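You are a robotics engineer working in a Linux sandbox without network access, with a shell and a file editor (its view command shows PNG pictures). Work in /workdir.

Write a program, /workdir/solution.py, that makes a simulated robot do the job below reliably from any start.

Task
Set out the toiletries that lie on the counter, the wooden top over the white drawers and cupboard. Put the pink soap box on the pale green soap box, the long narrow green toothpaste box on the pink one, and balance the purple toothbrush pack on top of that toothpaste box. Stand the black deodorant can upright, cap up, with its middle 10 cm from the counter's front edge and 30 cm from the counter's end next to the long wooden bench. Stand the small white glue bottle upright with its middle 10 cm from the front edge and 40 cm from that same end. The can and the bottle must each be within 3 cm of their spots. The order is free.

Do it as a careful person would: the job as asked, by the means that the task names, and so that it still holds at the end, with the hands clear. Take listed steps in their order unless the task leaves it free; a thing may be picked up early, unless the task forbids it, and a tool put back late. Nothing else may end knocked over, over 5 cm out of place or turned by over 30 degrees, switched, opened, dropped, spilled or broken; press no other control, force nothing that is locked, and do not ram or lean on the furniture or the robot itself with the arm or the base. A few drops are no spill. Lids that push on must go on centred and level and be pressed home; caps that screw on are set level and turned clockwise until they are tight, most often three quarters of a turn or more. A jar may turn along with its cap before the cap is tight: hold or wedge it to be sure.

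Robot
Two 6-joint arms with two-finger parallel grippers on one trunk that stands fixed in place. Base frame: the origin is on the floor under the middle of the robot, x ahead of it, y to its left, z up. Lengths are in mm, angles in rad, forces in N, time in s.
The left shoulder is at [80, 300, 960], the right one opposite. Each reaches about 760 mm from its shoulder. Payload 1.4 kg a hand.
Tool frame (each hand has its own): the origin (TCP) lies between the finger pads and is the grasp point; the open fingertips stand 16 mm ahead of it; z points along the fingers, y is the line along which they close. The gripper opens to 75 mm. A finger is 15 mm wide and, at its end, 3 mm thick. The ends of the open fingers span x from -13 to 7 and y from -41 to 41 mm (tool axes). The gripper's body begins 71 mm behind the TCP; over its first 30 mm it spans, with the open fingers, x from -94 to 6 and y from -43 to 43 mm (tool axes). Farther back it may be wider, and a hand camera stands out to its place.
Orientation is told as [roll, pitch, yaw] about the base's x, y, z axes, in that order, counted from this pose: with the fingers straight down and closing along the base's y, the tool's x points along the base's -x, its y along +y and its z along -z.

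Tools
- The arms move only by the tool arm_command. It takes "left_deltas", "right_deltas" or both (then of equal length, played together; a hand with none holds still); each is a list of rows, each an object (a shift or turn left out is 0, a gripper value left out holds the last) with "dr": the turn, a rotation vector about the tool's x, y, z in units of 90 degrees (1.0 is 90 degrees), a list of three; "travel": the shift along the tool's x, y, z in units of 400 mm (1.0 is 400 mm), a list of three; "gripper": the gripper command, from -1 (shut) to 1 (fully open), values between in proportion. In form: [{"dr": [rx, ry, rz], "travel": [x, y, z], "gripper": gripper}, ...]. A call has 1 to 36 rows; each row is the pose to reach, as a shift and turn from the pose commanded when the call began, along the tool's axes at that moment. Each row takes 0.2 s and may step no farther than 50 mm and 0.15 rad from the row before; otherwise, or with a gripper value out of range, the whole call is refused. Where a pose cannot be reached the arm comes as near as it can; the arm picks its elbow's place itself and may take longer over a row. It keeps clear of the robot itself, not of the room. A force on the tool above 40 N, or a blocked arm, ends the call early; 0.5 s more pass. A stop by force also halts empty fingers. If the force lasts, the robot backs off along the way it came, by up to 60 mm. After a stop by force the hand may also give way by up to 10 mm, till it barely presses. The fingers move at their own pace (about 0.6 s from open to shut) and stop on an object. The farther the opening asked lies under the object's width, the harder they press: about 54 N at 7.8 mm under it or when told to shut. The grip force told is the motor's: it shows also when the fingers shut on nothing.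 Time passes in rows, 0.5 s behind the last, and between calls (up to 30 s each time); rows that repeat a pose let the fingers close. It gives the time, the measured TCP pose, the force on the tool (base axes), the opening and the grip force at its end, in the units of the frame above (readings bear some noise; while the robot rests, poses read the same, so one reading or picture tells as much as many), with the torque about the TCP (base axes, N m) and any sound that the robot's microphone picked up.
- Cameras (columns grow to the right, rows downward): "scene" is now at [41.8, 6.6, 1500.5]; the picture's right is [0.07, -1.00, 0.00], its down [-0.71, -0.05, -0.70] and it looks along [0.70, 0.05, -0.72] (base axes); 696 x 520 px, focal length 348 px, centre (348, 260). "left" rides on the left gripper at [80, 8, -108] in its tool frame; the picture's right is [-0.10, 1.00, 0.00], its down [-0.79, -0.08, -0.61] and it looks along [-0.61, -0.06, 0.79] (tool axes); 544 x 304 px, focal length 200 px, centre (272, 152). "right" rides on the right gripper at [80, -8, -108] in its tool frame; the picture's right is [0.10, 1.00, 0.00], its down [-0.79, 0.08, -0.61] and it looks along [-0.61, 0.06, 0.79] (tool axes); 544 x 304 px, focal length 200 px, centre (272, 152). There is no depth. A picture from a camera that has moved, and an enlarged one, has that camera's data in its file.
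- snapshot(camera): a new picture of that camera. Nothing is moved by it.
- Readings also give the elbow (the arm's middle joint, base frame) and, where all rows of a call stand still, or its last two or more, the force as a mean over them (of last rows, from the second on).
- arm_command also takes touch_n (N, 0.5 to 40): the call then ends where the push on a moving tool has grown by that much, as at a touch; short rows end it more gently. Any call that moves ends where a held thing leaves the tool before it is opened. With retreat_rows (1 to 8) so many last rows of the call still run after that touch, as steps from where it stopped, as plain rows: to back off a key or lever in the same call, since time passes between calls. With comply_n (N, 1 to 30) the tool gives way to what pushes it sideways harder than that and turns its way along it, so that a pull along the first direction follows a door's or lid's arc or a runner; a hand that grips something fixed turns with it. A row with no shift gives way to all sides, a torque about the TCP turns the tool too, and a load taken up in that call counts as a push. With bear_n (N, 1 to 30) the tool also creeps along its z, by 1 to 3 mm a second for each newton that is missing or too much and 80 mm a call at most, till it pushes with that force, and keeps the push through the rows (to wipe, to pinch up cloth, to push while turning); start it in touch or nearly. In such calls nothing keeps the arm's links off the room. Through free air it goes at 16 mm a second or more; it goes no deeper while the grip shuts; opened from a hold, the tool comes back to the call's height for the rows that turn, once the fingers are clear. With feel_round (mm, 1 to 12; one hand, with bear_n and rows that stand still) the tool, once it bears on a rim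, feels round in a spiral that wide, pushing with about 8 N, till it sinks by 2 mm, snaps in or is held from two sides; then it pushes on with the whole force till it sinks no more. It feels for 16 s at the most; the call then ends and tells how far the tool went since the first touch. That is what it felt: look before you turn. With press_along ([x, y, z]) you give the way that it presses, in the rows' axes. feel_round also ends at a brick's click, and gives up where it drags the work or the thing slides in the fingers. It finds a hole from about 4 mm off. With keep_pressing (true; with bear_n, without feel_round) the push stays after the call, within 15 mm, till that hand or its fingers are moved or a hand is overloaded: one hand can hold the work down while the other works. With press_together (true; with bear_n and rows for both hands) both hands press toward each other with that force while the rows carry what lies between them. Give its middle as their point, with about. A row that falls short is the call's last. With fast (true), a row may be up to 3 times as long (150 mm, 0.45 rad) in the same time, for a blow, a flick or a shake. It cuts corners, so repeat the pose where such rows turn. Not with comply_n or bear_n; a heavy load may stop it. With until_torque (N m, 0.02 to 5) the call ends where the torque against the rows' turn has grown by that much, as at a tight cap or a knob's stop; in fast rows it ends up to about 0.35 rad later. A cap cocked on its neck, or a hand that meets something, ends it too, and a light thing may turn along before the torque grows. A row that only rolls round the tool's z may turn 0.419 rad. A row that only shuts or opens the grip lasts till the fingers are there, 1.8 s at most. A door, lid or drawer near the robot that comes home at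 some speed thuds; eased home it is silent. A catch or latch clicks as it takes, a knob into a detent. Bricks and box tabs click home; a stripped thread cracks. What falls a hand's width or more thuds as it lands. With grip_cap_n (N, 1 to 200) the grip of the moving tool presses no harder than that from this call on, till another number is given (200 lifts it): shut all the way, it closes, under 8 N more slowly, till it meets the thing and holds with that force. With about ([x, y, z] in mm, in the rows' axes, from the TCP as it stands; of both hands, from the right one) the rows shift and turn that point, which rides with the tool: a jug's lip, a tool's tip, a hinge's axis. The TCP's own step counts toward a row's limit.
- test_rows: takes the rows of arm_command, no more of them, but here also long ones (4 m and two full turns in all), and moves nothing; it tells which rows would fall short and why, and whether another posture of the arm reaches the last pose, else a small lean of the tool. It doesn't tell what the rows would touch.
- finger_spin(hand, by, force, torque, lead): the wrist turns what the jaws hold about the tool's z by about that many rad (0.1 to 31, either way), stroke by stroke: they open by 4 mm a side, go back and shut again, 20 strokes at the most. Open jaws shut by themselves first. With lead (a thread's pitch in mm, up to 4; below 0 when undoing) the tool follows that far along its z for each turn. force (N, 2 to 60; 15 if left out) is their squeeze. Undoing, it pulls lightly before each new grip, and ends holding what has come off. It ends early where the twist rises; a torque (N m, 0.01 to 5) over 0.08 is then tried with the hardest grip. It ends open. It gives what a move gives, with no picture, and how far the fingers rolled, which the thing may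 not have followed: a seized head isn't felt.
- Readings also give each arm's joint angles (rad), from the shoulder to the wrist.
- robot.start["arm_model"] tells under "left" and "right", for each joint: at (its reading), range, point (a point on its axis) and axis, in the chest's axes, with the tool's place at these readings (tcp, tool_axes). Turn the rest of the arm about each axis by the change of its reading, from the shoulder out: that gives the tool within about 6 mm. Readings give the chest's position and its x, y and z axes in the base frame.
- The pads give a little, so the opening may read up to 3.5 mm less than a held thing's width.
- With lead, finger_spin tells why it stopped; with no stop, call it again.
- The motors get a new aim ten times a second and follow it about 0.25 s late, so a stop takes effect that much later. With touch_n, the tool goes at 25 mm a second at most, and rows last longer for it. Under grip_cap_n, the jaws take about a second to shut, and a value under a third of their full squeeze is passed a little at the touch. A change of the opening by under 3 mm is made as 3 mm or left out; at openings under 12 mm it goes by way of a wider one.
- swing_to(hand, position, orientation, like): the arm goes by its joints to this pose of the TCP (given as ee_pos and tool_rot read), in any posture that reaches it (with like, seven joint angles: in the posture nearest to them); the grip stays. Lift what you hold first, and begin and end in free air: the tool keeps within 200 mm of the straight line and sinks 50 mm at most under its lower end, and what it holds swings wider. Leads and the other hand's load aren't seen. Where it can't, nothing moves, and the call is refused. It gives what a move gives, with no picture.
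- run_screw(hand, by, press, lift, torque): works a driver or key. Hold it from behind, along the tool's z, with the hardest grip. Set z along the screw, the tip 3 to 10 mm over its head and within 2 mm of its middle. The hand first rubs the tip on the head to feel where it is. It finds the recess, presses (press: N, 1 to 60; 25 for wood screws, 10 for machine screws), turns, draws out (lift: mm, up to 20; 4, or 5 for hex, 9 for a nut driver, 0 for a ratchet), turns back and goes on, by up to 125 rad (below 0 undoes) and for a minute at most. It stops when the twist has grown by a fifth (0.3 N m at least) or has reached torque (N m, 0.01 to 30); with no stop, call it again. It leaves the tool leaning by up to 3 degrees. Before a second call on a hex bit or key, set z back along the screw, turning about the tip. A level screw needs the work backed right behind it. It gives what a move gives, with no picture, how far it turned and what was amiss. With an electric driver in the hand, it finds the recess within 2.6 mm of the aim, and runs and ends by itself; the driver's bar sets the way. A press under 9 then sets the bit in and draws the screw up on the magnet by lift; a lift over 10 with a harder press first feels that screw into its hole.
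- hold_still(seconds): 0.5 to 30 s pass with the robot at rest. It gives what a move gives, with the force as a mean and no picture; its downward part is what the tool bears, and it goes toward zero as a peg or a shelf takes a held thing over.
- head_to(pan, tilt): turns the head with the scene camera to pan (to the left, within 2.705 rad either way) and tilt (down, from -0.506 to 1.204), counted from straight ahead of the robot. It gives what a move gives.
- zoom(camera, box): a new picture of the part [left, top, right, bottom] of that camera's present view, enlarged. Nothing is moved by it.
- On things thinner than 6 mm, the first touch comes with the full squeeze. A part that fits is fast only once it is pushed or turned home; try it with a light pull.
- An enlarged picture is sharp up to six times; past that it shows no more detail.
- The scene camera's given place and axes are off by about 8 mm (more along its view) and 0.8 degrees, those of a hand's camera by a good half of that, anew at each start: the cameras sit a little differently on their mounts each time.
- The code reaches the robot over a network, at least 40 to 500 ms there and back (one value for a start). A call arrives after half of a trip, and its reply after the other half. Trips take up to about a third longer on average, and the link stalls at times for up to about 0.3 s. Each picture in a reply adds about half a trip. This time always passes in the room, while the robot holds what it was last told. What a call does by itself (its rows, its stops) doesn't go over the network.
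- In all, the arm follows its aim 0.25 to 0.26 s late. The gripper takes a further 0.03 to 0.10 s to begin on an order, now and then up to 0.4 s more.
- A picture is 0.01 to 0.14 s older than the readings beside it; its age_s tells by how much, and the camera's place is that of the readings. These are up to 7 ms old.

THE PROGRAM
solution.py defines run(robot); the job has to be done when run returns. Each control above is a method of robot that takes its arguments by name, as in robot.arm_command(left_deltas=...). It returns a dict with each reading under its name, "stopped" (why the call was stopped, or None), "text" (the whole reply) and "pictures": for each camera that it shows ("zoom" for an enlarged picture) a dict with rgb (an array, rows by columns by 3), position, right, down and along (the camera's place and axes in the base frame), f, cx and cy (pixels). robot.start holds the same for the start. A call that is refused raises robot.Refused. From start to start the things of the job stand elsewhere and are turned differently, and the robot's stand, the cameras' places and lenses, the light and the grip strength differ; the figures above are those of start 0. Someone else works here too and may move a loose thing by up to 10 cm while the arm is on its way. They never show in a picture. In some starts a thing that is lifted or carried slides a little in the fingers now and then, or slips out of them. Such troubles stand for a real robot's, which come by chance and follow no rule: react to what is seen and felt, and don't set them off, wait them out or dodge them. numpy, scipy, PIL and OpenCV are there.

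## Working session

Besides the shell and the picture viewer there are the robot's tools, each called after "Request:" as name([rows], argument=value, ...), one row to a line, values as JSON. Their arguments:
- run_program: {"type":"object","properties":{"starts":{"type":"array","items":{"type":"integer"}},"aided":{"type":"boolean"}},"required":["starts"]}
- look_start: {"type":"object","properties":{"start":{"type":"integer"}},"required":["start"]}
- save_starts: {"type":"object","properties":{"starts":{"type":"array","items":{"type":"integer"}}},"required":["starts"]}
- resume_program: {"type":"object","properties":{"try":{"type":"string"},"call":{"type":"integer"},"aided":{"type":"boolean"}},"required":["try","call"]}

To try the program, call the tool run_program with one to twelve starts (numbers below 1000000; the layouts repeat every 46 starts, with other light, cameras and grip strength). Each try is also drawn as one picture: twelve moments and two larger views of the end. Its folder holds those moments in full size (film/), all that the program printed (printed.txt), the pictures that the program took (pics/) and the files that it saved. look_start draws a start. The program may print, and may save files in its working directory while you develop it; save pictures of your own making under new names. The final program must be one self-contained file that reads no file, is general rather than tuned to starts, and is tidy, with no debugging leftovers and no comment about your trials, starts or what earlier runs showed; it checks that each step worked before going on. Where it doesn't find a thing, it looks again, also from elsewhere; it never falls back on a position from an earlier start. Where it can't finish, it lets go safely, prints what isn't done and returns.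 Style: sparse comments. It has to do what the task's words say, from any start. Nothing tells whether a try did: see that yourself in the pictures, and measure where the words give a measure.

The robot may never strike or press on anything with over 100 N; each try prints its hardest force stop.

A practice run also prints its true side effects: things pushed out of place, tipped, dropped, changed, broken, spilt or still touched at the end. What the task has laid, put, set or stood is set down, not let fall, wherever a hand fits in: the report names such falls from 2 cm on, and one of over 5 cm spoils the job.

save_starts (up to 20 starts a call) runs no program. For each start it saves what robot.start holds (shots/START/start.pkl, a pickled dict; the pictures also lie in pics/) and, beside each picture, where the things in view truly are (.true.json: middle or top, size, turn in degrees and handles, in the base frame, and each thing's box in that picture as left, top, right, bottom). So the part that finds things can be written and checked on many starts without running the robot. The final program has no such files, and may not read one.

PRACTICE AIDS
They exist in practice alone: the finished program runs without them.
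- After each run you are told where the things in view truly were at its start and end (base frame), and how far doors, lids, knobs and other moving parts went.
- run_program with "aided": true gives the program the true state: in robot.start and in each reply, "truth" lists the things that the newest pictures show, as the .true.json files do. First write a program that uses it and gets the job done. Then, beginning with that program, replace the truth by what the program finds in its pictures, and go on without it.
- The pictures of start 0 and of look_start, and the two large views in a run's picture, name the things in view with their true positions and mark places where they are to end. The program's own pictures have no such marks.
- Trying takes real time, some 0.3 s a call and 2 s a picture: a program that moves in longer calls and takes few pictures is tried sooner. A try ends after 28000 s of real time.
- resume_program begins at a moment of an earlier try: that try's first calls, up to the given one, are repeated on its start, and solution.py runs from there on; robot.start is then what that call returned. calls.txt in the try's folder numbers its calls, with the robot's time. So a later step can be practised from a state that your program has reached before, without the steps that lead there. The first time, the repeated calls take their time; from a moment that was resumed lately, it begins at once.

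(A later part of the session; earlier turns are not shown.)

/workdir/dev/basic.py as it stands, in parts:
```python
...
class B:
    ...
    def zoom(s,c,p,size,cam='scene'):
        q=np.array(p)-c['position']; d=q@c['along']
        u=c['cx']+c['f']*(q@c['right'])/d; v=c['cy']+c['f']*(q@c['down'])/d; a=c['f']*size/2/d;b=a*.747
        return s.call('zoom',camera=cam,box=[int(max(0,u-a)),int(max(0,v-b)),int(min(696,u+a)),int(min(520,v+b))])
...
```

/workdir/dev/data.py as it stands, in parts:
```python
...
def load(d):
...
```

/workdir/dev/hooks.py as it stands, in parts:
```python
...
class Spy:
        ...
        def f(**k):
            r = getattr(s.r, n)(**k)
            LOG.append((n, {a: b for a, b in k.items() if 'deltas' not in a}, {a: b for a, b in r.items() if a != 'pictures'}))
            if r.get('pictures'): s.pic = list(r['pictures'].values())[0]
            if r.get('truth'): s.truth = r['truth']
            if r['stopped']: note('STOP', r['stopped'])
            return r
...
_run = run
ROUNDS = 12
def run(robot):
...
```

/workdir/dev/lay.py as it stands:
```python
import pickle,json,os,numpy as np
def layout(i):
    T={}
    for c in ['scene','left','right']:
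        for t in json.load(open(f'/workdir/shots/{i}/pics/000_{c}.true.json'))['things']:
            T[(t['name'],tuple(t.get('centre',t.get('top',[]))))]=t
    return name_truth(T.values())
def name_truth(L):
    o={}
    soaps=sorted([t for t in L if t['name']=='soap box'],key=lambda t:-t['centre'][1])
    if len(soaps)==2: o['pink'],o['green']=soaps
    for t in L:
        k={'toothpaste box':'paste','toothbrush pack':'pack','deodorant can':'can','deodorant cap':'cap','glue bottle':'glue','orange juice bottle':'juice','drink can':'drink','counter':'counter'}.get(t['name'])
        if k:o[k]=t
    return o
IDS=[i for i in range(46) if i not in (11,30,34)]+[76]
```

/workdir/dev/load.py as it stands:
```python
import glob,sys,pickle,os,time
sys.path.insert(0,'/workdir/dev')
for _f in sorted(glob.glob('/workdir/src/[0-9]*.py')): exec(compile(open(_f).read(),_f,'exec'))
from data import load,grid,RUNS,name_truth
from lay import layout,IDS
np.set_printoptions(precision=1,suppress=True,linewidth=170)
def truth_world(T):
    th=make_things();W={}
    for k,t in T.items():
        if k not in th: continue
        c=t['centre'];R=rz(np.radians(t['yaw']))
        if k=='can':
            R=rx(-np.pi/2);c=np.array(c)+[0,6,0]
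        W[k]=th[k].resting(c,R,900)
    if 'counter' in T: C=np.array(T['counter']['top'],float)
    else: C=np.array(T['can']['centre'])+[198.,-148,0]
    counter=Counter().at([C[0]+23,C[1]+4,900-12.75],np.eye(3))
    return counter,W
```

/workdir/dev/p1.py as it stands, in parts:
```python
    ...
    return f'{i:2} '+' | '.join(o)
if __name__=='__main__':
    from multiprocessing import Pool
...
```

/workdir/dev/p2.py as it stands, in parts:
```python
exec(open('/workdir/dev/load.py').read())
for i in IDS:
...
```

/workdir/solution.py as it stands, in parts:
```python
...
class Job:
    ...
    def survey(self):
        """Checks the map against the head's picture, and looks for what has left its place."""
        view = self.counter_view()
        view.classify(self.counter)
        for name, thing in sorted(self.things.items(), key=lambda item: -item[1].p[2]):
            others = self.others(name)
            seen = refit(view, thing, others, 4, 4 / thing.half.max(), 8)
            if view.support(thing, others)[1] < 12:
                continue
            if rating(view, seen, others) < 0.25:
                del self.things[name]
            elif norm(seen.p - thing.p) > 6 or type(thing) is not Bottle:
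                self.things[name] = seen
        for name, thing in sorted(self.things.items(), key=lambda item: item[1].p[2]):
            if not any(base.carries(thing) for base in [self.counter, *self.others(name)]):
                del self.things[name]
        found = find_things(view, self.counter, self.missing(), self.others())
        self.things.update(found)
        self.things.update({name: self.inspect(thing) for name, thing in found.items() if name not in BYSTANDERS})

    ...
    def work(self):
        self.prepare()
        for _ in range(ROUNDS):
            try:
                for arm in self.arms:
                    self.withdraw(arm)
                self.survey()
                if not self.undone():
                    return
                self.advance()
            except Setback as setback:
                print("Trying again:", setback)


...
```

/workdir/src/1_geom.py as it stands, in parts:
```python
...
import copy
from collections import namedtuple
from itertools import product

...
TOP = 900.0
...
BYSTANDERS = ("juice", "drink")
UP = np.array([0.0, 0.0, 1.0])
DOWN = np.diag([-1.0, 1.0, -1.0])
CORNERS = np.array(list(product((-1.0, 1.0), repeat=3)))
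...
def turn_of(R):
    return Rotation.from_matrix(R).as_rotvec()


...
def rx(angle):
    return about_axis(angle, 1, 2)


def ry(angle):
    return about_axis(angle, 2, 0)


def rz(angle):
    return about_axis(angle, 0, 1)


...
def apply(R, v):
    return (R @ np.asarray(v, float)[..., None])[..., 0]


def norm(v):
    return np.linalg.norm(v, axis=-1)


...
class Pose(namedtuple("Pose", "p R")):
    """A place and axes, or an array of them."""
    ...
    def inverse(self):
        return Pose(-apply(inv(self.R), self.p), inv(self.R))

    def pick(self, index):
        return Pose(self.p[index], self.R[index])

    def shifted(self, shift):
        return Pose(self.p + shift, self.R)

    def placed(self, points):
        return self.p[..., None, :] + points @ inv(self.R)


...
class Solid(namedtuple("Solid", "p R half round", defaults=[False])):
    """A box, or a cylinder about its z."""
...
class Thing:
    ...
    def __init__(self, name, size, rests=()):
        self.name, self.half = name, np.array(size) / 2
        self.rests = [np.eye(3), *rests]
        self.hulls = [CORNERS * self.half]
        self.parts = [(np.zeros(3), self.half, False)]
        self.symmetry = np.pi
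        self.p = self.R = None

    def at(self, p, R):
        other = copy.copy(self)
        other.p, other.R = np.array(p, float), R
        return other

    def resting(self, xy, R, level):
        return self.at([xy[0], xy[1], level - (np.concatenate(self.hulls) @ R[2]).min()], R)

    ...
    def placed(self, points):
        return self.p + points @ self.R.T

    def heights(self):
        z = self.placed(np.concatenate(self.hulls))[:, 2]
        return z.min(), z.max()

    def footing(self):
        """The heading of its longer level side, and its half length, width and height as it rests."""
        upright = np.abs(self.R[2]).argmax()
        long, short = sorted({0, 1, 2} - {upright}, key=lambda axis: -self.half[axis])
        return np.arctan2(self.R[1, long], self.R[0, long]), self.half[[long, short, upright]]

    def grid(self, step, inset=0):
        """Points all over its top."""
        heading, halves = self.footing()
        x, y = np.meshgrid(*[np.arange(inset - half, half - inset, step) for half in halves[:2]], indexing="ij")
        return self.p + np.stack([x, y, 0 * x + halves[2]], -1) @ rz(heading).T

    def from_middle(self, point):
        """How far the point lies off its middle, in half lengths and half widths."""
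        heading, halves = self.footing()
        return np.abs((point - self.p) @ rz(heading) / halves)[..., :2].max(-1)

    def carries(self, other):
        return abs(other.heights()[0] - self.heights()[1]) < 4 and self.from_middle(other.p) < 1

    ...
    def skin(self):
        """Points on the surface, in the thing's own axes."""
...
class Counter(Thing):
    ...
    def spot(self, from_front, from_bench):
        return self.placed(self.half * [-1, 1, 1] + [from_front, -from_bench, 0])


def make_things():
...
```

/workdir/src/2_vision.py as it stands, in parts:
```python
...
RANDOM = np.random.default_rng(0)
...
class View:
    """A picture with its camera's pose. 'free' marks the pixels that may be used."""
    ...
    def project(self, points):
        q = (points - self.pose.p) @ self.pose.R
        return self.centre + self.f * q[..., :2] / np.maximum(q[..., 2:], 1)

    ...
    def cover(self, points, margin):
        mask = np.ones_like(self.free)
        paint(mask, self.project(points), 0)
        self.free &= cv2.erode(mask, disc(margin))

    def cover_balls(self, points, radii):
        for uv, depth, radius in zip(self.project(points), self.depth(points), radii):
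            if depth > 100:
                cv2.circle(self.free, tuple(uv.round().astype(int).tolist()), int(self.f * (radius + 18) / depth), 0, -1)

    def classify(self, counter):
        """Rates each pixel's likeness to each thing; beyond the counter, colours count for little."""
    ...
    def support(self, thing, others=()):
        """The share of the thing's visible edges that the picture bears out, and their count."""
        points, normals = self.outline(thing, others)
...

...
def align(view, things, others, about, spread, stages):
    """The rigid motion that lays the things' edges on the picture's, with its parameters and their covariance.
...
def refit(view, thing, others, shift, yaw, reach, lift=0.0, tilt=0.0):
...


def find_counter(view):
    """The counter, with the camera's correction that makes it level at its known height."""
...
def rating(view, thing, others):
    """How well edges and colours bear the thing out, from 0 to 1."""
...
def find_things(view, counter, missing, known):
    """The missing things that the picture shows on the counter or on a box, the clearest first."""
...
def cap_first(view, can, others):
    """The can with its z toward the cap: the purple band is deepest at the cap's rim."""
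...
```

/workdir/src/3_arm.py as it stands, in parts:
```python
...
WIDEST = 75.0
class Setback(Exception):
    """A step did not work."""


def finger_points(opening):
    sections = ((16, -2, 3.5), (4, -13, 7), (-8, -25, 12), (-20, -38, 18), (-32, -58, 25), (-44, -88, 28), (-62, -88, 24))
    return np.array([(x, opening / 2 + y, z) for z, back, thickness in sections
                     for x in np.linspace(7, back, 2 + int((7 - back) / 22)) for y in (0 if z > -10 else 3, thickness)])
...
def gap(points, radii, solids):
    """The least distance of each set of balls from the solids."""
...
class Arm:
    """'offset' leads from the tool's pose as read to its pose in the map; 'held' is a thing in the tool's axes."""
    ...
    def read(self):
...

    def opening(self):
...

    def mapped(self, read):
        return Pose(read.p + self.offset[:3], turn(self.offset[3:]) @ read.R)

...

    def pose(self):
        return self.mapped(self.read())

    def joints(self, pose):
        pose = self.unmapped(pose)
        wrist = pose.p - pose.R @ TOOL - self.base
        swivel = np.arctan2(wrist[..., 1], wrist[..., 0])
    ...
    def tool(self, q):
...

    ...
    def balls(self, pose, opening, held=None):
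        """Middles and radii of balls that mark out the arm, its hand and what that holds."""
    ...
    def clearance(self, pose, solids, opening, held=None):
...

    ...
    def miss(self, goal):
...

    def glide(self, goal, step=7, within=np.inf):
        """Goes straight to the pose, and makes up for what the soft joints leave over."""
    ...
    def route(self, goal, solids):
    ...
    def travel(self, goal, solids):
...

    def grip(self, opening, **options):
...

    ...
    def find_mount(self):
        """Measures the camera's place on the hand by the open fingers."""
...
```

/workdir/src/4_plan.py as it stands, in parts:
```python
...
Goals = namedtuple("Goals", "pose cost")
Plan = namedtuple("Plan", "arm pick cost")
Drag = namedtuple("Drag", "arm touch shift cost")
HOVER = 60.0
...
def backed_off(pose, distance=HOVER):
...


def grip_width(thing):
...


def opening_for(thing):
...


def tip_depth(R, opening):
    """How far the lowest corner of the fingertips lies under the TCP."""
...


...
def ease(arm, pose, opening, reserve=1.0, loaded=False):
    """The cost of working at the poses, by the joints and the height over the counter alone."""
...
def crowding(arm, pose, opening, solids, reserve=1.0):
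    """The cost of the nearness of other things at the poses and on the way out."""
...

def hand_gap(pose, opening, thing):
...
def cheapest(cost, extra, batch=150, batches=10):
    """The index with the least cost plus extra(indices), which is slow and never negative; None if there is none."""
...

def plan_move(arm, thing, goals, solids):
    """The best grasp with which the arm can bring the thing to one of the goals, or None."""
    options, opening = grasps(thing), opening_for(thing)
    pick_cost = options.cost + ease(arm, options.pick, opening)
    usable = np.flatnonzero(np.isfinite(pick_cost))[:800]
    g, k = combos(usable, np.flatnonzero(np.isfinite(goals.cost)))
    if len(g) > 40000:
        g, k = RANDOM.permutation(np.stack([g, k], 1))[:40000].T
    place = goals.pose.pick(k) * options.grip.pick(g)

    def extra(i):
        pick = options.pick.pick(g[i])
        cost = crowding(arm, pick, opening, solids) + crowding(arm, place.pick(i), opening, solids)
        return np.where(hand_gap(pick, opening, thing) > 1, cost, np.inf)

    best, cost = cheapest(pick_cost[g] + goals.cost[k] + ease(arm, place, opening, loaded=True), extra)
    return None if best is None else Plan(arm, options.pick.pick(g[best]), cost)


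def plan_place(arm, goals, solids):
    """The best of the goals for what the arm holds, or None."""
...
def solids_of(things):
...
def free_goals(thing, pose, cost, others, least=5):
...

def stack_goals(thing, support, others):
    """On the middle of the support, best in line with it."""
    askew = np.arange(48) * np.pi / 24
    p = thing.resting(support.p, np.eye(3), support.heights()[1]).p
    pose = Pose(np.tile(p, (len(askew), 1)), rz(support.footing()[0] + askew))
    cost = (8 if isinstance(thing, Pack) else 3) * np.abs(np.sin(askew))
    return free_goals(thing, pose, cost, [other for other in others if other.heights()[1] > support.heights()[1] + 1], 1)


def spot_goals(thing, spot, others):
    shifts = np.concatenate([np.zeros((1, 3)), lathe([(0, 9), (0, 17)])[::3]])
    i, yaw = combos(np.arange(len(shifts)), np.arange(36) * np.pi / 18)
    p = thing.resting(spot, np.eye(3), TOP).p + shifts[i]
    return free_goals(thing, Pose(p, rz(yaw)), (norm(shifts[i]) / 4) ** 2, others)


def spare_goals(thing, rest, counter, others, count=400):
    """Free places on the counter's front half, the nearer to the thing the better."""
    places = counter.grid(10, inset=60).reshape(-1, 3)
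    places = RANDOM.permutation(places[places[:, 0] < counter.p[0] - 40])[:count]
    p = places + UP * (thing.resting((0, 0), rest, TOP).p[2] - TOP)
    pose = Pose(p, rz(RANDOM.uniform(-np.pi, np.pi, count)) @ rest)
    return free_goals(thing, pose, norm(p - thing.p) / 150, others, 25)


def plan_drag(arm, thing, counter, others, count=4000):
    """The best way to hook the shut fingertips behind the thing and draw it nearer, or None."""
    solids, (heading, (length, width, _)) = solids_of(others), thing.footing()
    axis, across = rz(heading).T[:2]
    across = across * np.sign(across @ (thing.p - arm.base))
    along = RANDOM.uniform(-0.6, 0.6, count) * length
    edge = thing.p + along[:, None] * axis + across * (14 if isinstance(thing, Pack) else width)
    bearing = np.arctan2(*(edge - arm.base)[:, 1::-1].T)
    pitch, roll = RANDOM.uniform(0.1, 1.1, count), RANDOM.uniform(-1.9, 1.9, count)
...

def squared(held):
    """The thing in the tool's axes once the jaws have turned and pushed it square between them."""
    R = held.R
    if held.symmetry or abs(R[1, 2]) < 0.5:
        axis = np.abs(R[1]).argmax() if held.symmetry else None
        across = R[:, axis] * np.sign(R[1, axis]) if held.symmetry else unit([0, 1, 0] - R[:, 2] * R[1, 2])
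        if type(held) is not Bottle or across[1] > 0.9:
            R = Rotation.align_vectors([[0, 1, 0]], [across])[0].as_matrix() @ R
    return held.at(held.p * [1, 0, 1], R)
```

```bash
cd /workdir && cat > dev/ed.py <<'E'
def sub(f,a,b):
    s=open(f).read(); assert a in s,(f,a); open(f,'w').write(s.replace(a,b))
def between(f,a,b,new):
    s=open(f).read(); i=s.index(a); j=s.index(b,i) if b else len(s); open(f,'w').write(s[:i]+new+s[j:])
G,V,A,P,J=[f'/workdir/src/{n}.py' for n in ('1_geom','2_vision','3_arm','4_plan','5_job')];H='/workdir/dev/hooks.py'
E
python - <<'E'
exec(open('/workdir/dev/ed.py').read())
between(P,'def plan_drag(','def squared(','''def plan_drag(arm, thing, counter, others, count=8000):
    """The best way to draw the thing nearer with the shut fingertips, hooked behind it or else pressed on it."""
    solids, (heading, (length, width, _)) = solids_of(others), thing.footing()
    axis, across = rz(heading).T[:2]
    across = across * np.sign(across @ (thing.p - arm.base))
    middle = thing.p + RANDOM.uniform(-0.72, 0.72, (count, 1)) * length * axis
    bearing = np.arctan2(*(middle - arm.base)[:, 1::-1].T)
    outward, hooked = rz(bearing)[..., 0], RANDOM.random(count) < (0.5 if isinstance(thing, Pack) else 1)
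    pitch, roll = RANDOM.uniform(0.1, 1.2, count), RANDOM.uniform(-1.9, 1.9, count)
    R = rz(bearing + RANDOM.normal(0, 0.15, count)) @ ry(-pitch) @ DOWN @ rz(roll)
    behind = np.where(hooked, grip_width(thing) / 2 + 8 + 9 * np.tan(pitch) * (outward @ across), 3)
    touch = Pose(middle + across * behind[:, None] - apply(R, [2.5, 0, 16]), R)
    touch.p[:, 2] = thing.heights()[1] - 10 * hooked + tip_depth(R, 0)
    pull = -rz(bearing + RANDOM.normal(0, 0.4, count))[..., 0]
    shift = pull * RANDOM.uniform(45, 130, count)[:, None]
    gain = -(shift * outward).sum(1)
    cost = ease(arm, touch, 0, 0.7) + ease(arm, touch.shifted(shift), 0, 0.7) / 2 + 2 * pitch ** 2
    cost += (130 - gain) / 15 + 3 * ~hooked + 3 * hooked * (1 + pull @ across)
    cost[(hooked & (pull @ across > -0.55)) | (gain < 35) | (counter.from_middle(thing.p + shift) > 0.85)] = np.inf

    def extra(i):
        steps = np.linspace(0, 1, 6)[:, None, None] * shift[i]
        hand = Pose(touch.p[i] + steps, touch.R[i] + np.zeros((6, 1, 1, 1)))
        room = arm.clearance(hand, solids, 0).min(0)
        way = gap(thing.placed(thing.skin()) + steps[..., None, :], 0.0, solids)
        free = (room > 12) & (way.min(0) >= np.minimum(12, way[0] - 1)) & (hand_gap(touch.pick(i), 0, thing) > -2)
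        return np.where(free, crowding(arm, touch.pick(i), 0, solids) + 8 * np.exp(-np.abs(room) / 15), np.inf)

    best, least = cheapest(cost, extra)
    return None if best is None else Drag(arm, touch.pick(best), 0 if hooked[best] else 9, shift[best], least)


''')
sub(P,'"arm touch shift cost"','"arm touch dip shift cost"')
between(P,'def stack_goals(','def spot_goals(','''def stack_goals(thing, support, others):
    """On the middle of the support, best in line with it."""
    askew, rest = np.arange(48) * np.pi / 24, thing.rest()
    p = thing.resting(support.p, rest, support.heights()[1]).p
    pose = Pose(np.tile(p, (len(askew), 1)), rz(support.footing()[0] + askew) @ rest)
    cost = (8 if isinstance(thing, Pack) else 4) * np.abs(np.sin(askew))
    return free_goals(thing, pose, cost, [other for other in others if other.heights()[1] > support.heights()[1] + 1], 1)


''')
between(P,'def spare_goals(','def plan_drag(','''def spare_goals(thing, rest, counter, others, count=400):
    """Free places on the counter's front half, the nearer to the thing the better."""
    places = counter.grid(10, inset=70).reshape(-1, 3)
    places = RANDOM.permutation(places[places[:, 0] < counter.p[0] - 40])[:count]
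    p = places + UP * (thing.resting((0, 0), rest, TOP).p[2] - TOP)
    pose = Pose(p, rz(RANDOM.uniform(-np.pi, np.pi, count)) @ rest)
    return free_goals(thing, pose, norm(p - thing.p) / 150, others, 25)


''')
sub(G,'''    def pose(self):
        return Pose(self.p, self.R)
''','''    def pose(self):
        return Pose(self.p, self.R)

    def rest(self):
        return max(self.rests, key=lambda rest: abs(rest[2] @ self.R[2]))
''')
E
cat > src/5_job.py <<'E'


# ----------------------------------------------------------------- the job

# What each thing goes on, or how far it stands from the front edge and from the end at the bench.
TARGETS = {"pink": "green", "can": (100, 300), "glue": (100, 400), "paste": "pink", "pack": "paste"}
WORDS = {"pink": "pink soap box", "green": "green soap box", "paste": "toothpaste box", "pack": "toothbrush pack",
         "can": "deodorant can", "glue": "glue bottle"}
SQUEEZE = {"pink": 20, "paste": 20, "pack": 15, "can": 40, "glue": 15}
HEAD_AIMS = ((0.15, 0.85), (0.0, 0.75), (0.35, 0.95), (-0.2, 0.9))
ROOM = [Solid(UP * (TOP - 500), np.eye(3), np.array([2000, 2000, 500.0])),
        Solid(UP * 1300, np.eye(3), np.array([130, 130, 400.0]), True)]
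COMFORTABLE = 7.0
ROUNDS = 40


class Job:
    def __init__(self, robot):
        self.robot = robot
        self.arms = [Arm(robot, "left"), Arm(robot, "right")]
        self.models, self.things = make_things(), {}
        self.counter = self.head = None
        self.tries = Tally()

    def others(self, *names):
        return [thing for thing in self.things.values() if thing.name not in names]

    def solids(self):
        return ROOM + solids_of(self.others())

    def missing(self):
        held = [arm.held.name for arm in self.arms if arm.held]
        return [thing for name, thing in self.models.items() if name not in self.things and name not in held]

    # Seeing

    def close_up(self, points, margin):
        uv = self.head.project(points)
        half = min(((uv.max(0) - uv.min(0) + 2 * margin) / self.head.size).max(), 1.0) * self.head.size / 2
        middle = np.clip((uv.max(0) + uv.min(0)) / 2, half, self.head.size - half)
        box = np.concatenate([middle - half, middle + half]).round().astype(int).tolist()
        view = View(self.robot.zoom(camera="scene", box=box)["pictures"]["zoom"])
        view.pose = self.head.pose
        for arm in self.arms:
            view.cover_balls(*arm.balls(arm.pose(), arm.opening(), arm.held))
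        return view

    def counter_view(self):
        return self.close_up(self.counter.placed(CORNERS * self.counter.half), 14)

    def aim_head(self, pan, tilt):
        """Finds the counter from this pose of the head, and ties the head's camera to it."""
        self.robot.head_to(pan=pan, tilt=tilt)
        head = View(self.robot.snapshot(camera="scene")["pictures"]["scene"])
        known, self.head, self.counter = self.counter, head, find_counter(head)[0]
        view = self.counter_view()
        counter, fix = find_counter(view)
        view.pose = fix * view.pose
        found = view.support(counter)[0] > 0.75
        self.counter = known or (counter if found else None)
        if found:
            head.pose = self.counter.pose() * counter.pose().inverse() * view.pose
        return found

    def find_view(self, aims):
        if not any(self.aim_head(*aim) for aim in aims):
            raise GiveUp("the counter was not found")

    def inspect(self, thing):
        """The thing's pose from an enlarged picture."""
        view, others = self.close_up(thing.placed(CORNERS * thing.half), 25), self.others(thing.name)
        guesses = [thing]
        if thing.name == "glue" and thing.R[2, 2] > 0.5:
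            guesses += [thing.at(thing.p, rz(yaw) @ thing.R) for yaw in np.arange(1, 6) * np.pi / 6]
        fitted = [refit(view, guess, others, 4, 3 / thing.half[:2].max(), 18) for guess in guesses]
        thing = max(fitted, key=lambda guess: view.support(guess, others)[0])
        return cap_first(view, thing, others) if thing.name == "can" else thing

    def survey(self):
        """Checks the map against the head's picture, and looks for what has left its place."""
        view = self.counter_view()
        view.classify(self.counter)
        for name, thing in sorted(self.things.items(), key=lambda item: -item[1].p[2]):
            others = self.others(name)
            if view.support(thing, others)[1] < 12:
                continue
            seen = refit(view, thing, others, 4, 4 / thing.half.max(), 8)
            value = rating(view, seen, others)
            rival = value < 0.6 and name not in BYSTANDERS and find_things(view, self.counter, [thing], others).get(name)
            if value < 0.25 or (rival and rating(view, rival, others) > value + 0.1):
                del self.things[name]
            elif norm(seen.p - thing.p) > 6 or type(thing) is not Bottle:
                self.things[name] = seen
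        for name, thing in sorted(self.things.items(), key=lambda item: item[1].p[2]):
            if not any(base.carries(thing) for base in [self.counter, *self.others(name)]):
                del self.things[name]
        found = find_things(view, self.counter, self.missing(), self.others())
        self.things.update(found)
        self.things.update({name: self.inspect(thing) for name, thing in found.items() if name not in BYSTANDERS})

    def lost(self):
        return [thing.name for thing in self.missing() if thing.name not in BYSTANDERS]

    def scout(self):
        """Looks for lost things with the head turned another way, then with the hands' cameras."""
        self.find_view(RANDOM.permutation(HEAD_AIMS).tolist())
        self.survey()
        for arm, swivel in product(self.arms, (0.1, -0.35, -0.8)):
            if self.lost():
                with suppress(Setback):
                    arm.travel(np.array([swivel * arm.side, 0.05, 1.2, 1.4, 0, 0]), self.solids())
                    view = self.look(arm)
                    view.classify(self.counter)
                    self.things.update(find_things(view, self.counter, self.missing(), self.others()))
                self.withdraw(arm)

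    def find_held(self, arm, view):
        """Follows the held thing's slide in the fingers."""
        if not arm.holds():
            raise Setback(f"the {WORDS[arm.held.name]} slipped out")
        fits = [arm.held.at(*(align(view, [arm.held], [], np.zeros(3), np.diag(spread), stages)[0] * arm.held))
                for spread, stages in (([3, 2.5, 3, 0.02, 0.05, 0.02], [(12, 800), (4, 0)]),
                                       ([12, 3, 12, 0.04, 0.25, 0.04], [(36, 4000), (8, 200), (4, 0)]))]
        near, far = [view.support(fit)[0] for fit in fits]
        if max(near, far) > 0.45:
            arm.held = fits[int(far > near + 0.05)]
        for hull in arm.held.hulls:
            view.cover(arm.held.placed(hull), 3)

    def look(self, arm):
        """Measures where the hand is in the map, and returns its view there."""
        view, hand = arm.view(), arm.pose()
        if arm.held:
            self.find_held(arm, view)
        q = arm.joints(hand)
        for doubt in (1.5 if arm.looked_from is None else min(1.0, 0.15 + norm(q - arm.looked_from) / 2), 1.8):
            marks = [self.counter, *self.others(*BYSTANDERS)]
            spread = doubt * np.diag([8, 8, 6, 0.04, 0.04, 0.04])
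            stages = [(int(6 + 28 * doubt), int(3000 * doubt)), (8, 200), (4, 0)]
            for _ in range(2):
                view.pose = hand * arm.mount
                blockers = self.others(*[mark.name for mark in marks])
                seen = align(view, marks, blockers, hand.p, spread, stages)[0].inverse() * hand
                view.pose = seen * arm.mount
                shares, counts = np.array([view.support(mark, self.others()) for mark in marks]).T
                moved = 1 + np.argmax(np.append((counts * (0.8 - shares))[1:], 4))
                if moved == len(marks) or counts.sum() - counts[moved] < 50:
                    break
                del marks[moved]
            if shares @ counts > 0.6 * max(counts.sum(), 20):
                arm.offset = np.append(seen.p - arm.read().p, turn_of(seen.R @ arm.read().R.T))
                arm.looked_from = q
                return view
        raise Setback("the hand's camera does not bear the map out")

    def track(self, view, name):
        """The thing as the hand sees it now."""
        thing, others = self.things[name], self.others(name)
        seen = refit(view, thing, others, 3, 2 / thing.half.max(), 10)
        share, count = view.support(seen, others)
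        if count >= 12:
            if share < 0.55:
                thing.doubted = True
                raise Setback(f"the {WORDS[name]} is no longer where it was")
            self.things[name] = seen
        return self.things[name]

    # Moving

    def withdraw(self, arm):
        """Parks an empty hand; one that holds something stays over the counter."""
        if arm.held and not arm.holds():
            fallen, arm.held = arm.held.at(*(arm.pose() * arm.held)), None
            self.things[fallen.name] = fallen.resting(fallen.p, fallen.R, TOP)
            self.things[fallen.name].doubted = True
        if not arm.held and norm(arm.joints(arm.pose()) - arm.parked) > 0.2:
            if arm.clearance(arm.pose(), self.solids(), arm.opening()) < 12:
                arm.glide(backed_off(arm.pose(), 45))
            arm.travel(arm.parked, self.solids())

    def approach(self, arm, name, pose, opening, last_look):
        """Brings the hand over the pose, which goes with the thing, and returns the pose as last seen."""
        relative = self.things[name].pose().inverse() * pose
        arm.grip(opening, grip_cap_n=SQUEEZE[name])
        arm.travel(arm.joints(backed_off(pose)), self.solids())
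        for _ in range(4):
            pose = self.track(self.look(arm), name).pose() * relative
            both = Pose(pose.p[None], pose.R[None])
            if not np.isfinite(ease(arm, both, opening, 0) + crowding(arm, both, opening, solids_of(self.others(name)), 0)):
                raise Setback(f"the {WORDS[name]} cannot be reached that way")
            waiting = backed_off(pose, last_look)
            if norm(arm.pose().p - waiting.p) < 4:
                break
            arm.glide(waiting, within=2.5)
        return pose

    def fetch(self, name, plan):
        arm, thing = plan.arm, self.things[name]
        pose = self.approach(arm, name, plan.pick, opening_for(thing), 22 if name == "pack" else 38)
        arm.glide(pose, within=2.2)
        if arm.miss(pose) > 7:
            raise Setback(f"the fingers do not get round the {WORDS[name]}")
        thing = self.track(self.look(arm), name)
        arm.grip(0, grip_cap_n=SQUEEZE[name])
        arm.width = arm.opening()
        if not -7 < arm.width - grip_width(thing) < 13:
            arm.grip(opening_for(thing))
            raise Setback(f"the grip on the {WORDS[name]} is wrong")
        arm.held = squared(thing.at(*(arm.pose().inverse() * self.things.pop(name))))
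        arm.glide(backed_off(arm.pose()), step=10)
        self.find_held(arm, arm.view())

    def set_down(self, arm, goals, base):
        """Sets the held thing down at one of the goals, which go with the base; False if none is in reach."""
        name, relative, chosen = arm.held.name, base.pose().inverse() * goals.pose, None
        for _ in range(8):
            if chosen is None:
                goal = plan_place(arm, Goals(base.pose() * relative, goals.cost), solids_of(self.others()))
                if goal is None:
                    return False
                chosen = base.pose().inverse() * goal
                arm.travel(arm.joints((goal * arm.held.pose().inverse()).shifted(UP * 0.75 * HOVER)), self.solids())
            view = self.look(arm)
            base = base if base is self.counter else self.track(view, base.name)
            goal = base.pose() * chosen
            pose = goal * arm.held.pose().inverse()
            if not np.isfinite(ease(arm, Pose(pose.p[None], pose.R[None]), arm.opening(), 0)):
                chosen = None
            elif arm.miss(pose.shifted(UP * 16)) < 5:
                break
            else:
                arm.glide(pose.shifted(UP * 16), within=2.5)
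        else:
            raise Setback(f"the {WORDS[name]} does not come to rest over its place")
        for _ in range(3):
            arm.glide(pose.shifted(-UP * 2.5), step=5)
            if arm.pose().p[2] < pose.p[2] + 2:
                break
        left = arm.pose() * arm.held
        if not arm.holds() or left.p[2] > goal.p[2] + 8:
            raise Setback(f"the {WORDS[name]} has not come down on its place")
        self.things[name], arm.held = arm.held.resting(left.p, goal.R, base.heights()[1]), None
        arm.grip(opening_for(self.things[name]))
        arm.glide(backed_off(arm.pose()), step=10)
        return True

    def drag(self, name, plan):
        arm = plan.arm
        arm.glide(self.approach(arm, name, plan.touch, 0, 28), within=3)
        thing = self.things[name]
        self.things[name] = thing.at(thing.p + 0.8 * plan.shift, thing.R)
        self.things[name].doubted = True
        if plan.dip:
            arm.glide(arm.pose().shifted(-UP * plan.dip), step=4)
        arm.glide(arm.pose().shifted(plan.shift))
        arm.glide(arm.pose().shifted(UP * 45))

    # Deciding

    def done(self, name):
        thing, target = self.things.get(name), TARGETS.get(name)
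        if thing is None or target is None:
            return thing is not None
        if isinstance(target, str):
            return self.done(target) and self.things[target].carries(thing) and self.things[target].from_middle(thing.p) < 0.55
        return thing.R[2, 2] > 0.9 and norm((thing.p - self.counter.spot(*target))[:2]) < 24

    def undone(self):
        return [name for name in TARGETS if not self.done(name)]

    def ready(self, name):
        return not isinstance(TARGETS[name], str) or self.done(TARGETS[name])

    def goals(self, thing, others):
        target = TARGETS[thing.name]
        if isinstance(target, str):
            return stack_goals(thing, self.things[target], others)
        return spot_goals(thing, self.counter.spot(*target), others)

    def spares(self, thing, rest):
        """Places that keep clear of the other things and of the spots."""
        reserved = [self.models[name].resting(self.counter.spot(*target), np.eye(3), TOP)
                    for name, target in TARGETS.items() if not isinstance(target, str) and name != thing.name]
        return spare_goals(thing, rest, self.counter, self.others(thing.name) + reserved)

    def best_move(self, thing, goals=None, without=None):
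        others = self.others(thing.name, without)
        if any(map(thing.carries, others)):
            return None
        return least_costly(plan_move(arm, thing, goals or self.goals(thing, others), solids_of(others)) for arm in self.arms)

    def deliver(self, arm):
        thing = arm.held.at(*(arm.pose() * arm.held))
        self.tries["deliver"] += 1
        if self.ready(thing.name) and self.tries["deliver"] <= 3:
            if self.set_down(arm, self.goals(thing, self.others()), self.things.get(TARGETS[thing.name], self.counter)):
                return
        self.set_aside(arm)

    def set_aside(self, arm):
        thing = arm.held.at(*(arm.pose() * arm.held))
        if not any(self.set_down(arm, self.spares(thing, rest), self.counter) for rest in [thing.rest(), *thing.rests]):
            raise Setback(f"there is no place for the {WORDS[thing.name]}")

    def bring(self, name):
        """Moves the thing to its place, or first draws it nearer; False if neither can be done."""
        thing = self.things[name]
        plan = self.best_move(thing)
        if plan is None or (name == "pack" and plan.cost > COMFORTABLE + 2 * self.tries["drag", name]):
            lying = thing.footing()[1].argmax() == 0 and self.counter.carries(thing)
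            drag = lying and self.tries["drag", name] < 6 and least_costly(
                plan_drag(arm, thing, self.counter, self.others(name)) for arm in self.arms
                if norm(thing.p - arm.base) == min(norm(thing.p - other.base) for other in self.arms) > 440)
            if drag:
                self.tries["drag", name] += 1
                self.drag(name, drag)
                return True
        if plan:
            self.tries["deliver"] = 0
            self.fetch(name, plan)
            self.deliver(plan.arm)
        return bool(plan)

    def restage(self, name, onward):
        """Puts the thing down elsewhere; with onward, only where it can be brought to its place from."""
        thing = self.things[name]
        goals = self.spares(thing, thing.rest())
        if self.tries["restage", name] >= 4 or not self.best_move(thing, goals):
            return False
        if onward:
            cost = np.full(len(goals.cost), np.inf)
            for i in np.argsort(goals.cost)[:min(60, np.isfinite(goals.cost).sum())]:
                plan = self.best_move(thing.at(*goals.pose.pick(i)))
                cost[i] = goals.cost[i] + (plan.cost if plan else np.inf)
            goals = Goals(goals.pose, cost)
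        plan = self.best_move(thing, goals)
        if plan:
            self.tries["restage", name] += 1
            self.fetch(name, plan)
            if not self.set_down(plan.arm, goals, self.counter):
                self.set_aside(plan.arm)
        return bool(plan)

    def advance(self):
        """Takes the next step; False if there is none."""
        for arm in self.arms:
            if arm.held:
                self.deliver(arm)
                return True
        if self.lost() and self.tries["scout", *self.lost()] < 2:
            self.tries["scout", *self.lost()] += 1
            self.scout()
        loose = [name for name in self.undone() if name in self.things]
        due = [name for name in loose if self.ready(name)]
        if any(map(self.bring, due)) or any(self.restage(name, True) for name in due):
            return True
        return any(self.restage(other, False) for other in loose
                   if not self.counter.carries(self.things[other])
                   or any(self.best_move(self.things[name], without=other) for name in due if name != other))

    def prepare(self):
        for arm in self.arms:
            hand = arm.pose()
            if hand.p[2] < TOP + 100:
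                arm.glide(hand.shifted([-10, 0, TOP + 115 - hand.p[2]]), step=25)
            arm.travel(arm.parked, ROOM)
            arm.grip(WIDEST)
            arm.find_mount()
        self.find_view(HEAD_AIMS)

    def work(self):
        for _ in range(ROUNDS):
            try:
                if self.counter is None:
                    self.prepare()
                for arm in self.arms:
                    self.withdraw(arm)
                self.survey()
                if not self.undone():
                    return
                self.tries["idle"] = 0 if self.advance() else self.tries["idle"] + 1
                if self.tries["idle"] > 2:
                    raise GiveUp("there is no way forward")
            except (Setback, self.robot.Refused) as setback:
                print("Trying again:", setback)
        raise GiveUp("too many steps went wrong")

    def let_go(self):
        for arm in self.arms:
            with suppress(Setback, self.robot.Refused):
                if arm.held and arm.holds():
                    self.set_aside(arm)
            with suppress(Setback, self.robot.Refused):
                if arm.held and arm.holds():
                    arm.glide(arm.pose().shifted(UP * (TOP - arm.held.at(*(arm.pose() * arm.held)).heights()[0])), step=5)
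            with suppress(Setback, self.robot.Refused):
                arm.grip(WIDEST)
                arm.held = None
                self.withdraw(arm)


def run(robot):
    job = Job(robot)
    try:
        job.work()
        print("All toiletries are set out.")
    except GiveUp as reason:
        job.let_go()
        print(f"Stopped, as {reason}. Not in place:", ", ".join(WORDS[name] for name in job.undone()))
E
python - <<'E'
exec(open('/workdir/dev/ed.py').read())
sub(G,'from collections import namedtuple\n','from collections import Counter as Tally, namedtuple\nfrom contextlib import suppress\n')
sub(G,'''        other.p, other.R = np.array(p, float), R
''','''        other.p, other.R, other.doubted = np.array(p, float), R, False
''')
sub(G,'        self.p = self.R = None\n','        self.p = self.R = self.doubted = None\n')
sub(A,'''    """A step did not work."""
''','''    """A step did not work."""


class GiveUp(Exception):
    """The job cannot be finished."""
''')
sub(A,'''    def mapped(self''','''    def holds(self):
        return self.opening() > self.width - 10

    def mapped(self''')
sub(P,'def plan_move(','''def least_costly(plans):
    return min(filter(None, plans), key=lambda plan: plan.cost, default=None)


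def plan_move(''')
sub(J,'''            rival = value < 0.6 and name not in BYSTANDERS and find_things(view, self.counter, [thing], others).get(name)
            if value < 0.25 or (rival and rating(view, rival, others) > value + 0.1):''','''            rival = value < 0.6 and name not in BYSTANDERS and find_things(view, self.counter, [thing], others).get(name)
            if thing.doubted or value < 0.25 or (rival and rating(view, rival, others) > value + 0.1):''')
sub(J,'''            if view.support(thing, others)[1] < 12:
                continue''','''            if view.support(thing, others)[1] < 12 and not thing.doubted:
                continue''')
sub(J,'self.tries["scout", *self.lost()]','self.tries["scout", len(self.lost())]')
sub(H,'ROUNDS = 12','ROUNDS = 16')
E
cat > dev/s1.py <<'E'
exec(open('/workdir/dev/load.py').read())
class Sim(Job):
    def __init__(s,i,seed):
        class R: start={};Refused=KeyboardInterrupt
        super().__init__(R);s.log=[];s.rng=np.random.default_rng(seed)
        s.counter,s.things=truth_world(layout(i));c=s.counter
        for k,d in (('juice',(-88,330)),('drink',(-128,430)),('can',(-198,154)),('glue',(-80,100))):
            if k not in s.things: s.things[k]=s.models[k].resting(c.p[:2]-[23,4]+d,rx(-np.pi/2) if k=='can' else np.eye(3),900)
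        for a in s.arms: a.P=a.tool(a.parked);a.pose=lambda a=a:a.P;a.opening=lambda a=a:a.width or 75
        if seed:
            k=s.rng.choice(['pink','paste','pack','can','glue']);t=s.things[k]
            for _ in range(100):
                a=s.rng.uniform(0,7);u=t.at(t.p+s.rng.uniform(60,100)*rz(a)[:,0],t.R)
                if c.from_middle(u.p)<.9 and gap(u.placed(u.skin()),0.,solids_of(s.others(k)))>8 and min(norm(u.p-b.base) for b in s.arms)<780: s.things[k]=u;s.log.append('~'+k);break
    def survey(s): pass
    def withdraw(s,arm):
        if not arm.held: arm.route(arm.parked,s.solids());arm.P=arm.tool(arm.parked)
    def fetch(s,name,plan):
        a=plan.arm;t=s.things[name];a.width=opening_for(t);a.route(a.joints(backed_off(plan.pick)),s.solids());a.width=grip_width(t)
        a.held=squared(t.at(*(plan.pick.inverse()*s.things.pop(name))));a.P=backed_off(plan.pick)
        s.log.append(f'{name}:{a.name[0]}{plan.cost:.0f}'+(f't{np.degrees(np.arccos(-plan.pick.R[2,2])):.0f}o{abs(a.held.pose().inverse().p[0]):.0f}' if name=='pack' else ''))
    def set_down(s,arm,goals,base):
        g=plan_place(arm,goals,solids_of(s.others()))
        if g is None: s.log.append('NOPLACE');return False
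        p=g*arm.held.pose().inverse();arm.route(arm.joints(p.shifted(UP*45)),s.solids())
        t=s.things[arm.held.name]=arm.held.at(*g);arm.held=None;arm.P=backed_off(p);arm.width=opening_for(t)
        if not s.done(t.name): s.log.append('ASIDE')
        elif base is not s.counter: s.log[-1]+=f'a{np.degrees(np.arccos(min(1,abs(t.R[:,0]@base.R[:,0])))):.0f}'
        return True
    def drag(s,name,plan):
        a=plan.arm;t=s.things[name];a.width=1e-6;a.route(a.joints(backed_off(plan.touch)),s.solids())
        n=t.R[:,1];sh=plan.shift if plan.dip or name!='pack' else .8*n*(n@plan.shift)+.1*plan.shift
        room=a.clearance(plan.touch.shifted(plan.shift),solids_of(s.others(name)),0)
        s.things[name]=t.at(t.p+sh,t.R);s.log.append(f'{"PRESS" if plan.dip else "HOOK"}-{name}{plan.cost:.0f}/{norm(sh):.0f}r{room:.0f}');a.P=plan.touch.shifted(plan.shift+UP*45)
def one(a):
    s=Sim(*a);t0=time.time();import io,contextlib;f=io.StringIO()
    try:
        with contextlib.redirect_stdout(f): s.work()
    except GiveUp as e: s.log.append('GIVEUP '+str(s.undone()))
    return f'{a} '+' '.join(s.log)+' '+' '.join(set(f.getvalue().replace('Trying again:','!').split('\n')))+f' {time.time()-t0:.0f}s'
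if __name__=='__main__':
    from multiprocessing import Pool
    seeds=eval(sys.argv[1]);ids=eval(sys.argv[2]) if len(sys.argv)>2 else IDS
    with Pool(2) as P: print('\n'.join(P.map(one,[(i,k and k*100+i) for k in seeds for i in ids],1)))
E
export OMP_NUM_THREADS=1 OPENBLAS_NUM_THREADS=1; python dev/s1.py '[0]'
```

```text
(0, 0) pink:l5a0 can:l7 glue:l2 paste:r7a22 HOOK-pack3/102r60 pack:r7t49o5a0  3s
(1, 0) pink:l6a8 can:l9 glue:l2 paste:r10a22 HOOK-pack5/106r41 HOOK-pack4/71r60 pack:r9t49o9a0  3s
(2, 0) pink:r4a0 can:l7 glue:l1 paste:r5a0 HOOK-pack7/102r39 HOOK-pack4/105r60 pack:r9t35o19a0  3s
(3, 0) pink:r6a8 can:l8 glue:l2 paste:r6a0 PRESS-pack11/99r15 pack:l18t48o59 ASIDE pack:r8t49o5a7  11s
(4, 0) pink:r7a0 can:l12 glue:l6 HOOK-paste5/80r60 paste:r6a0 PRESS-pack9/129r60 HOOK-pack3/107r60 pack:r6t48o13a0  2s
(5, 0) pink:r7a15 can:l6 glue:l2 paste:r13a0 HOOK-pack6/98r32 PRESS-pack8/127r45 pack:r14t30o55a68  5s
(6, 0) pink:l5a0 can:l4 glue:l1 paste:r8a22 HOOK-pack4/109r45 HOOK-pack3/114r60 pack:r8t45o5a8  4s
(7, 0) pink:r5a0 can:l6 glue:l1 paste:r5a0 HOOK-pack8/92r59 pack:r7t46o7a0  3s
(8, 0) pink:r6a0 can:l6 glue:l3 GIVEUP ['paste', 'pack']  12s
(9, 0) HOOK-pink4/128r60 pink:r6a0 can:l7 glue:l2 paste:r9a0 HOOK-pack9/41r27 HOOK-pack11/63r14 pack:r11t48o24a8  5s
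(10, 0) pink:r5a0 can:l12 glue:l1 paste:r5a0 PRESS-pack17/47r33 pack:r9t49o51a0  3s
(12, 0) pink:r10a0 can:l8 glue:l3 paste:r5a0 HOOK-pack3/116r60 HOOK-pack7/41r57 pack:r11t46o57a0  3s
(13, 0) pink:r6a0 can:l4 glue:l1 paste:r7a0 pack:r6t47o3a0  2s
(14, 0) pink:r5a0 can:l8 glue:l3 paste:r7a0 PRESS-pack11/58r51 GIVEUP ['pack']  8s
(15, 0) pink:l5a0 can:l7 glue:l1 paste:r8a23 HOOK-pack7/106r57 HOOK-pack4/97r41 pack:r9t44o37a0  4s
(16, 0) pink:r5a0 can:l9 glue:l7 paste:r7a0 pack:r6t41o1a0  3s
(17, 0) pink:r6a0 can:l7 glue:l2 paste:r6a0 HOOK-pack7/109r24 pack:r7t46o21a0  3s
(18, 0) pink:r5a0 can:l10 glue:l2 paste:r8a0 PRESS-pack7/114r60 pack:r7t49o6a0  2s
(19, 0) pink:r7a15 can:l8 glue:l1 paste:r6a7 HOOK-pack5/83r47 GIVEUP ['pack']  7s
(20, 0) pink:l6a0 can:l10 glue:l1 paste:r5a0 HOOK-pack2/116r60 pack:r8t49o20a0  2s
(21, 0) pink:r5a0 can:l6 glue:l2 paste:r7a0 pack:r6t48o19a0  2s
(22, 0) pink:l8a22 can:l6 glue:l2 HOOK-paste3/109r49 paste:r8a0 HOOK-pack7/91r39 HOOK-pack8/65r55 GIVEUP ['pack']  7s
(23, 0) pink:l6a0 can:l7 glue:l1 paste:r8a23 PRESS-pack9/98r38 PRESS-pack7/122r43 pack:r8t46o22a0  5s
(24, 0) pink:l5a0 can:l8 glue:l1 paste:r8a23 PRESS-pack7/128r60 PRESS-pack10/62r60 pack:r9t49o3a8  4s
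(25, 0) pink:r5a0 can:l5 glue:r2 paste:r5a0 pack:r7t49o24a0  2s
(26, 0) pink:r5a0 can:l7 glue:l3 paste:r10a0 PRESS-pack11/74r19 pack:r7t47o12a0  3s
(27, 0) pink:l7a0 can:l5 glue:l2 paste:r7a15 HOOK-pack6/76r17 pack:r9t46o1a0  5s
(28, 0) pink:r7a0 can:l6 glue:l2 paste:r6a0 HOOK-pack8/75r13 pack:r6t43o5a0  3s
(29, 0) pink:r7a15 can:l8 glue:l3 paste:r6a8 HOOK-pack6/104r21 pack:r7t48o17a0  3s
(31, 0) pink:r5a0 can:l7 glue:l5 paste:r5a0 GIVEUP ['pack']  14s
(32, 0) pink:r5a0 can:l4 glue:l5 paste:r5a0 HOOK-pack5/111r30 HOOK-pack6/74r34 GIVEUP ['pack']  8s
(33, 0) pink:l5a0 can:l11 glue:l1 paste:r8a0 HOOK-pack2/117r60 HOOK-pack3/92r60 pack:r8t46o14a0  3s
(35, 0) pink:l9a38 can:l7 glue:l2 paste:r5a0 HOOK-pack8/73r40 GIVEUP ['pack']  7s
(36, 0) pink:r5a0 can:l6 glue:l1 paste:r8a0 HOOK-pack4/111r38 pack:r8t50o3a0  2s
(37, 0) pink:r4a0 can:l7 glue:l2 paste:r5a0 HOOK-pack4/96r40 pack:r6t46o3a0  3s
(38, 0) pink:l10a30 can:l8 glue:l6 paste:r5a0 HOOK-pack6/58r39 PRESS-pack9/127r60 pack:r8t49o34a0  5s
(39, 0) pink:l9a45 can:l15 glue:l2 paste:r7a15 PRESS-pack7/124r56 HOOK-pack5/103r60 HOOK-pack6/56r60 pack:r19t29o62 ASIDE pack:r7t48o5a0  15s
(40, 0) pink:r6a0 can:l7 glue:l2 paste:r6a0 HOOK-pack4/85r60 pack:r7t48o2a0  3s
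(41, 0) pink:r7a15 can:l9 glue:l1 paste:r6a0 HOOK-pack6/62r40 pack:r8t49o9a8  3s
(42, 0) pink:r5a0 can:l6 glue:l3 GIVEUP ['paste', 'pack']  6s
(43, 0) pink:l11a38 can:l9 glue:l1 HOOK-paste7/63r37 paste:r10a22 PRESS-pack10/106r28 HOOK-pack7/85r39 pack:r7t45o15a0  5s
(44, 0) pink:r6a0 can:l7 glue:l2 paste:r5a0 HOOK-pack8/55r56 pack:r12t42o40a0  6s
(45, 0) pink:r6a0 can:l6 glue:l1 GIVEUP ['paste', 'pack']  8s
(76, 0) pink:l5a0 can:l11 glue:l3 paste:r5a0 PRESS-pack9/76r34 pack:r15t48o75a0  5s
```

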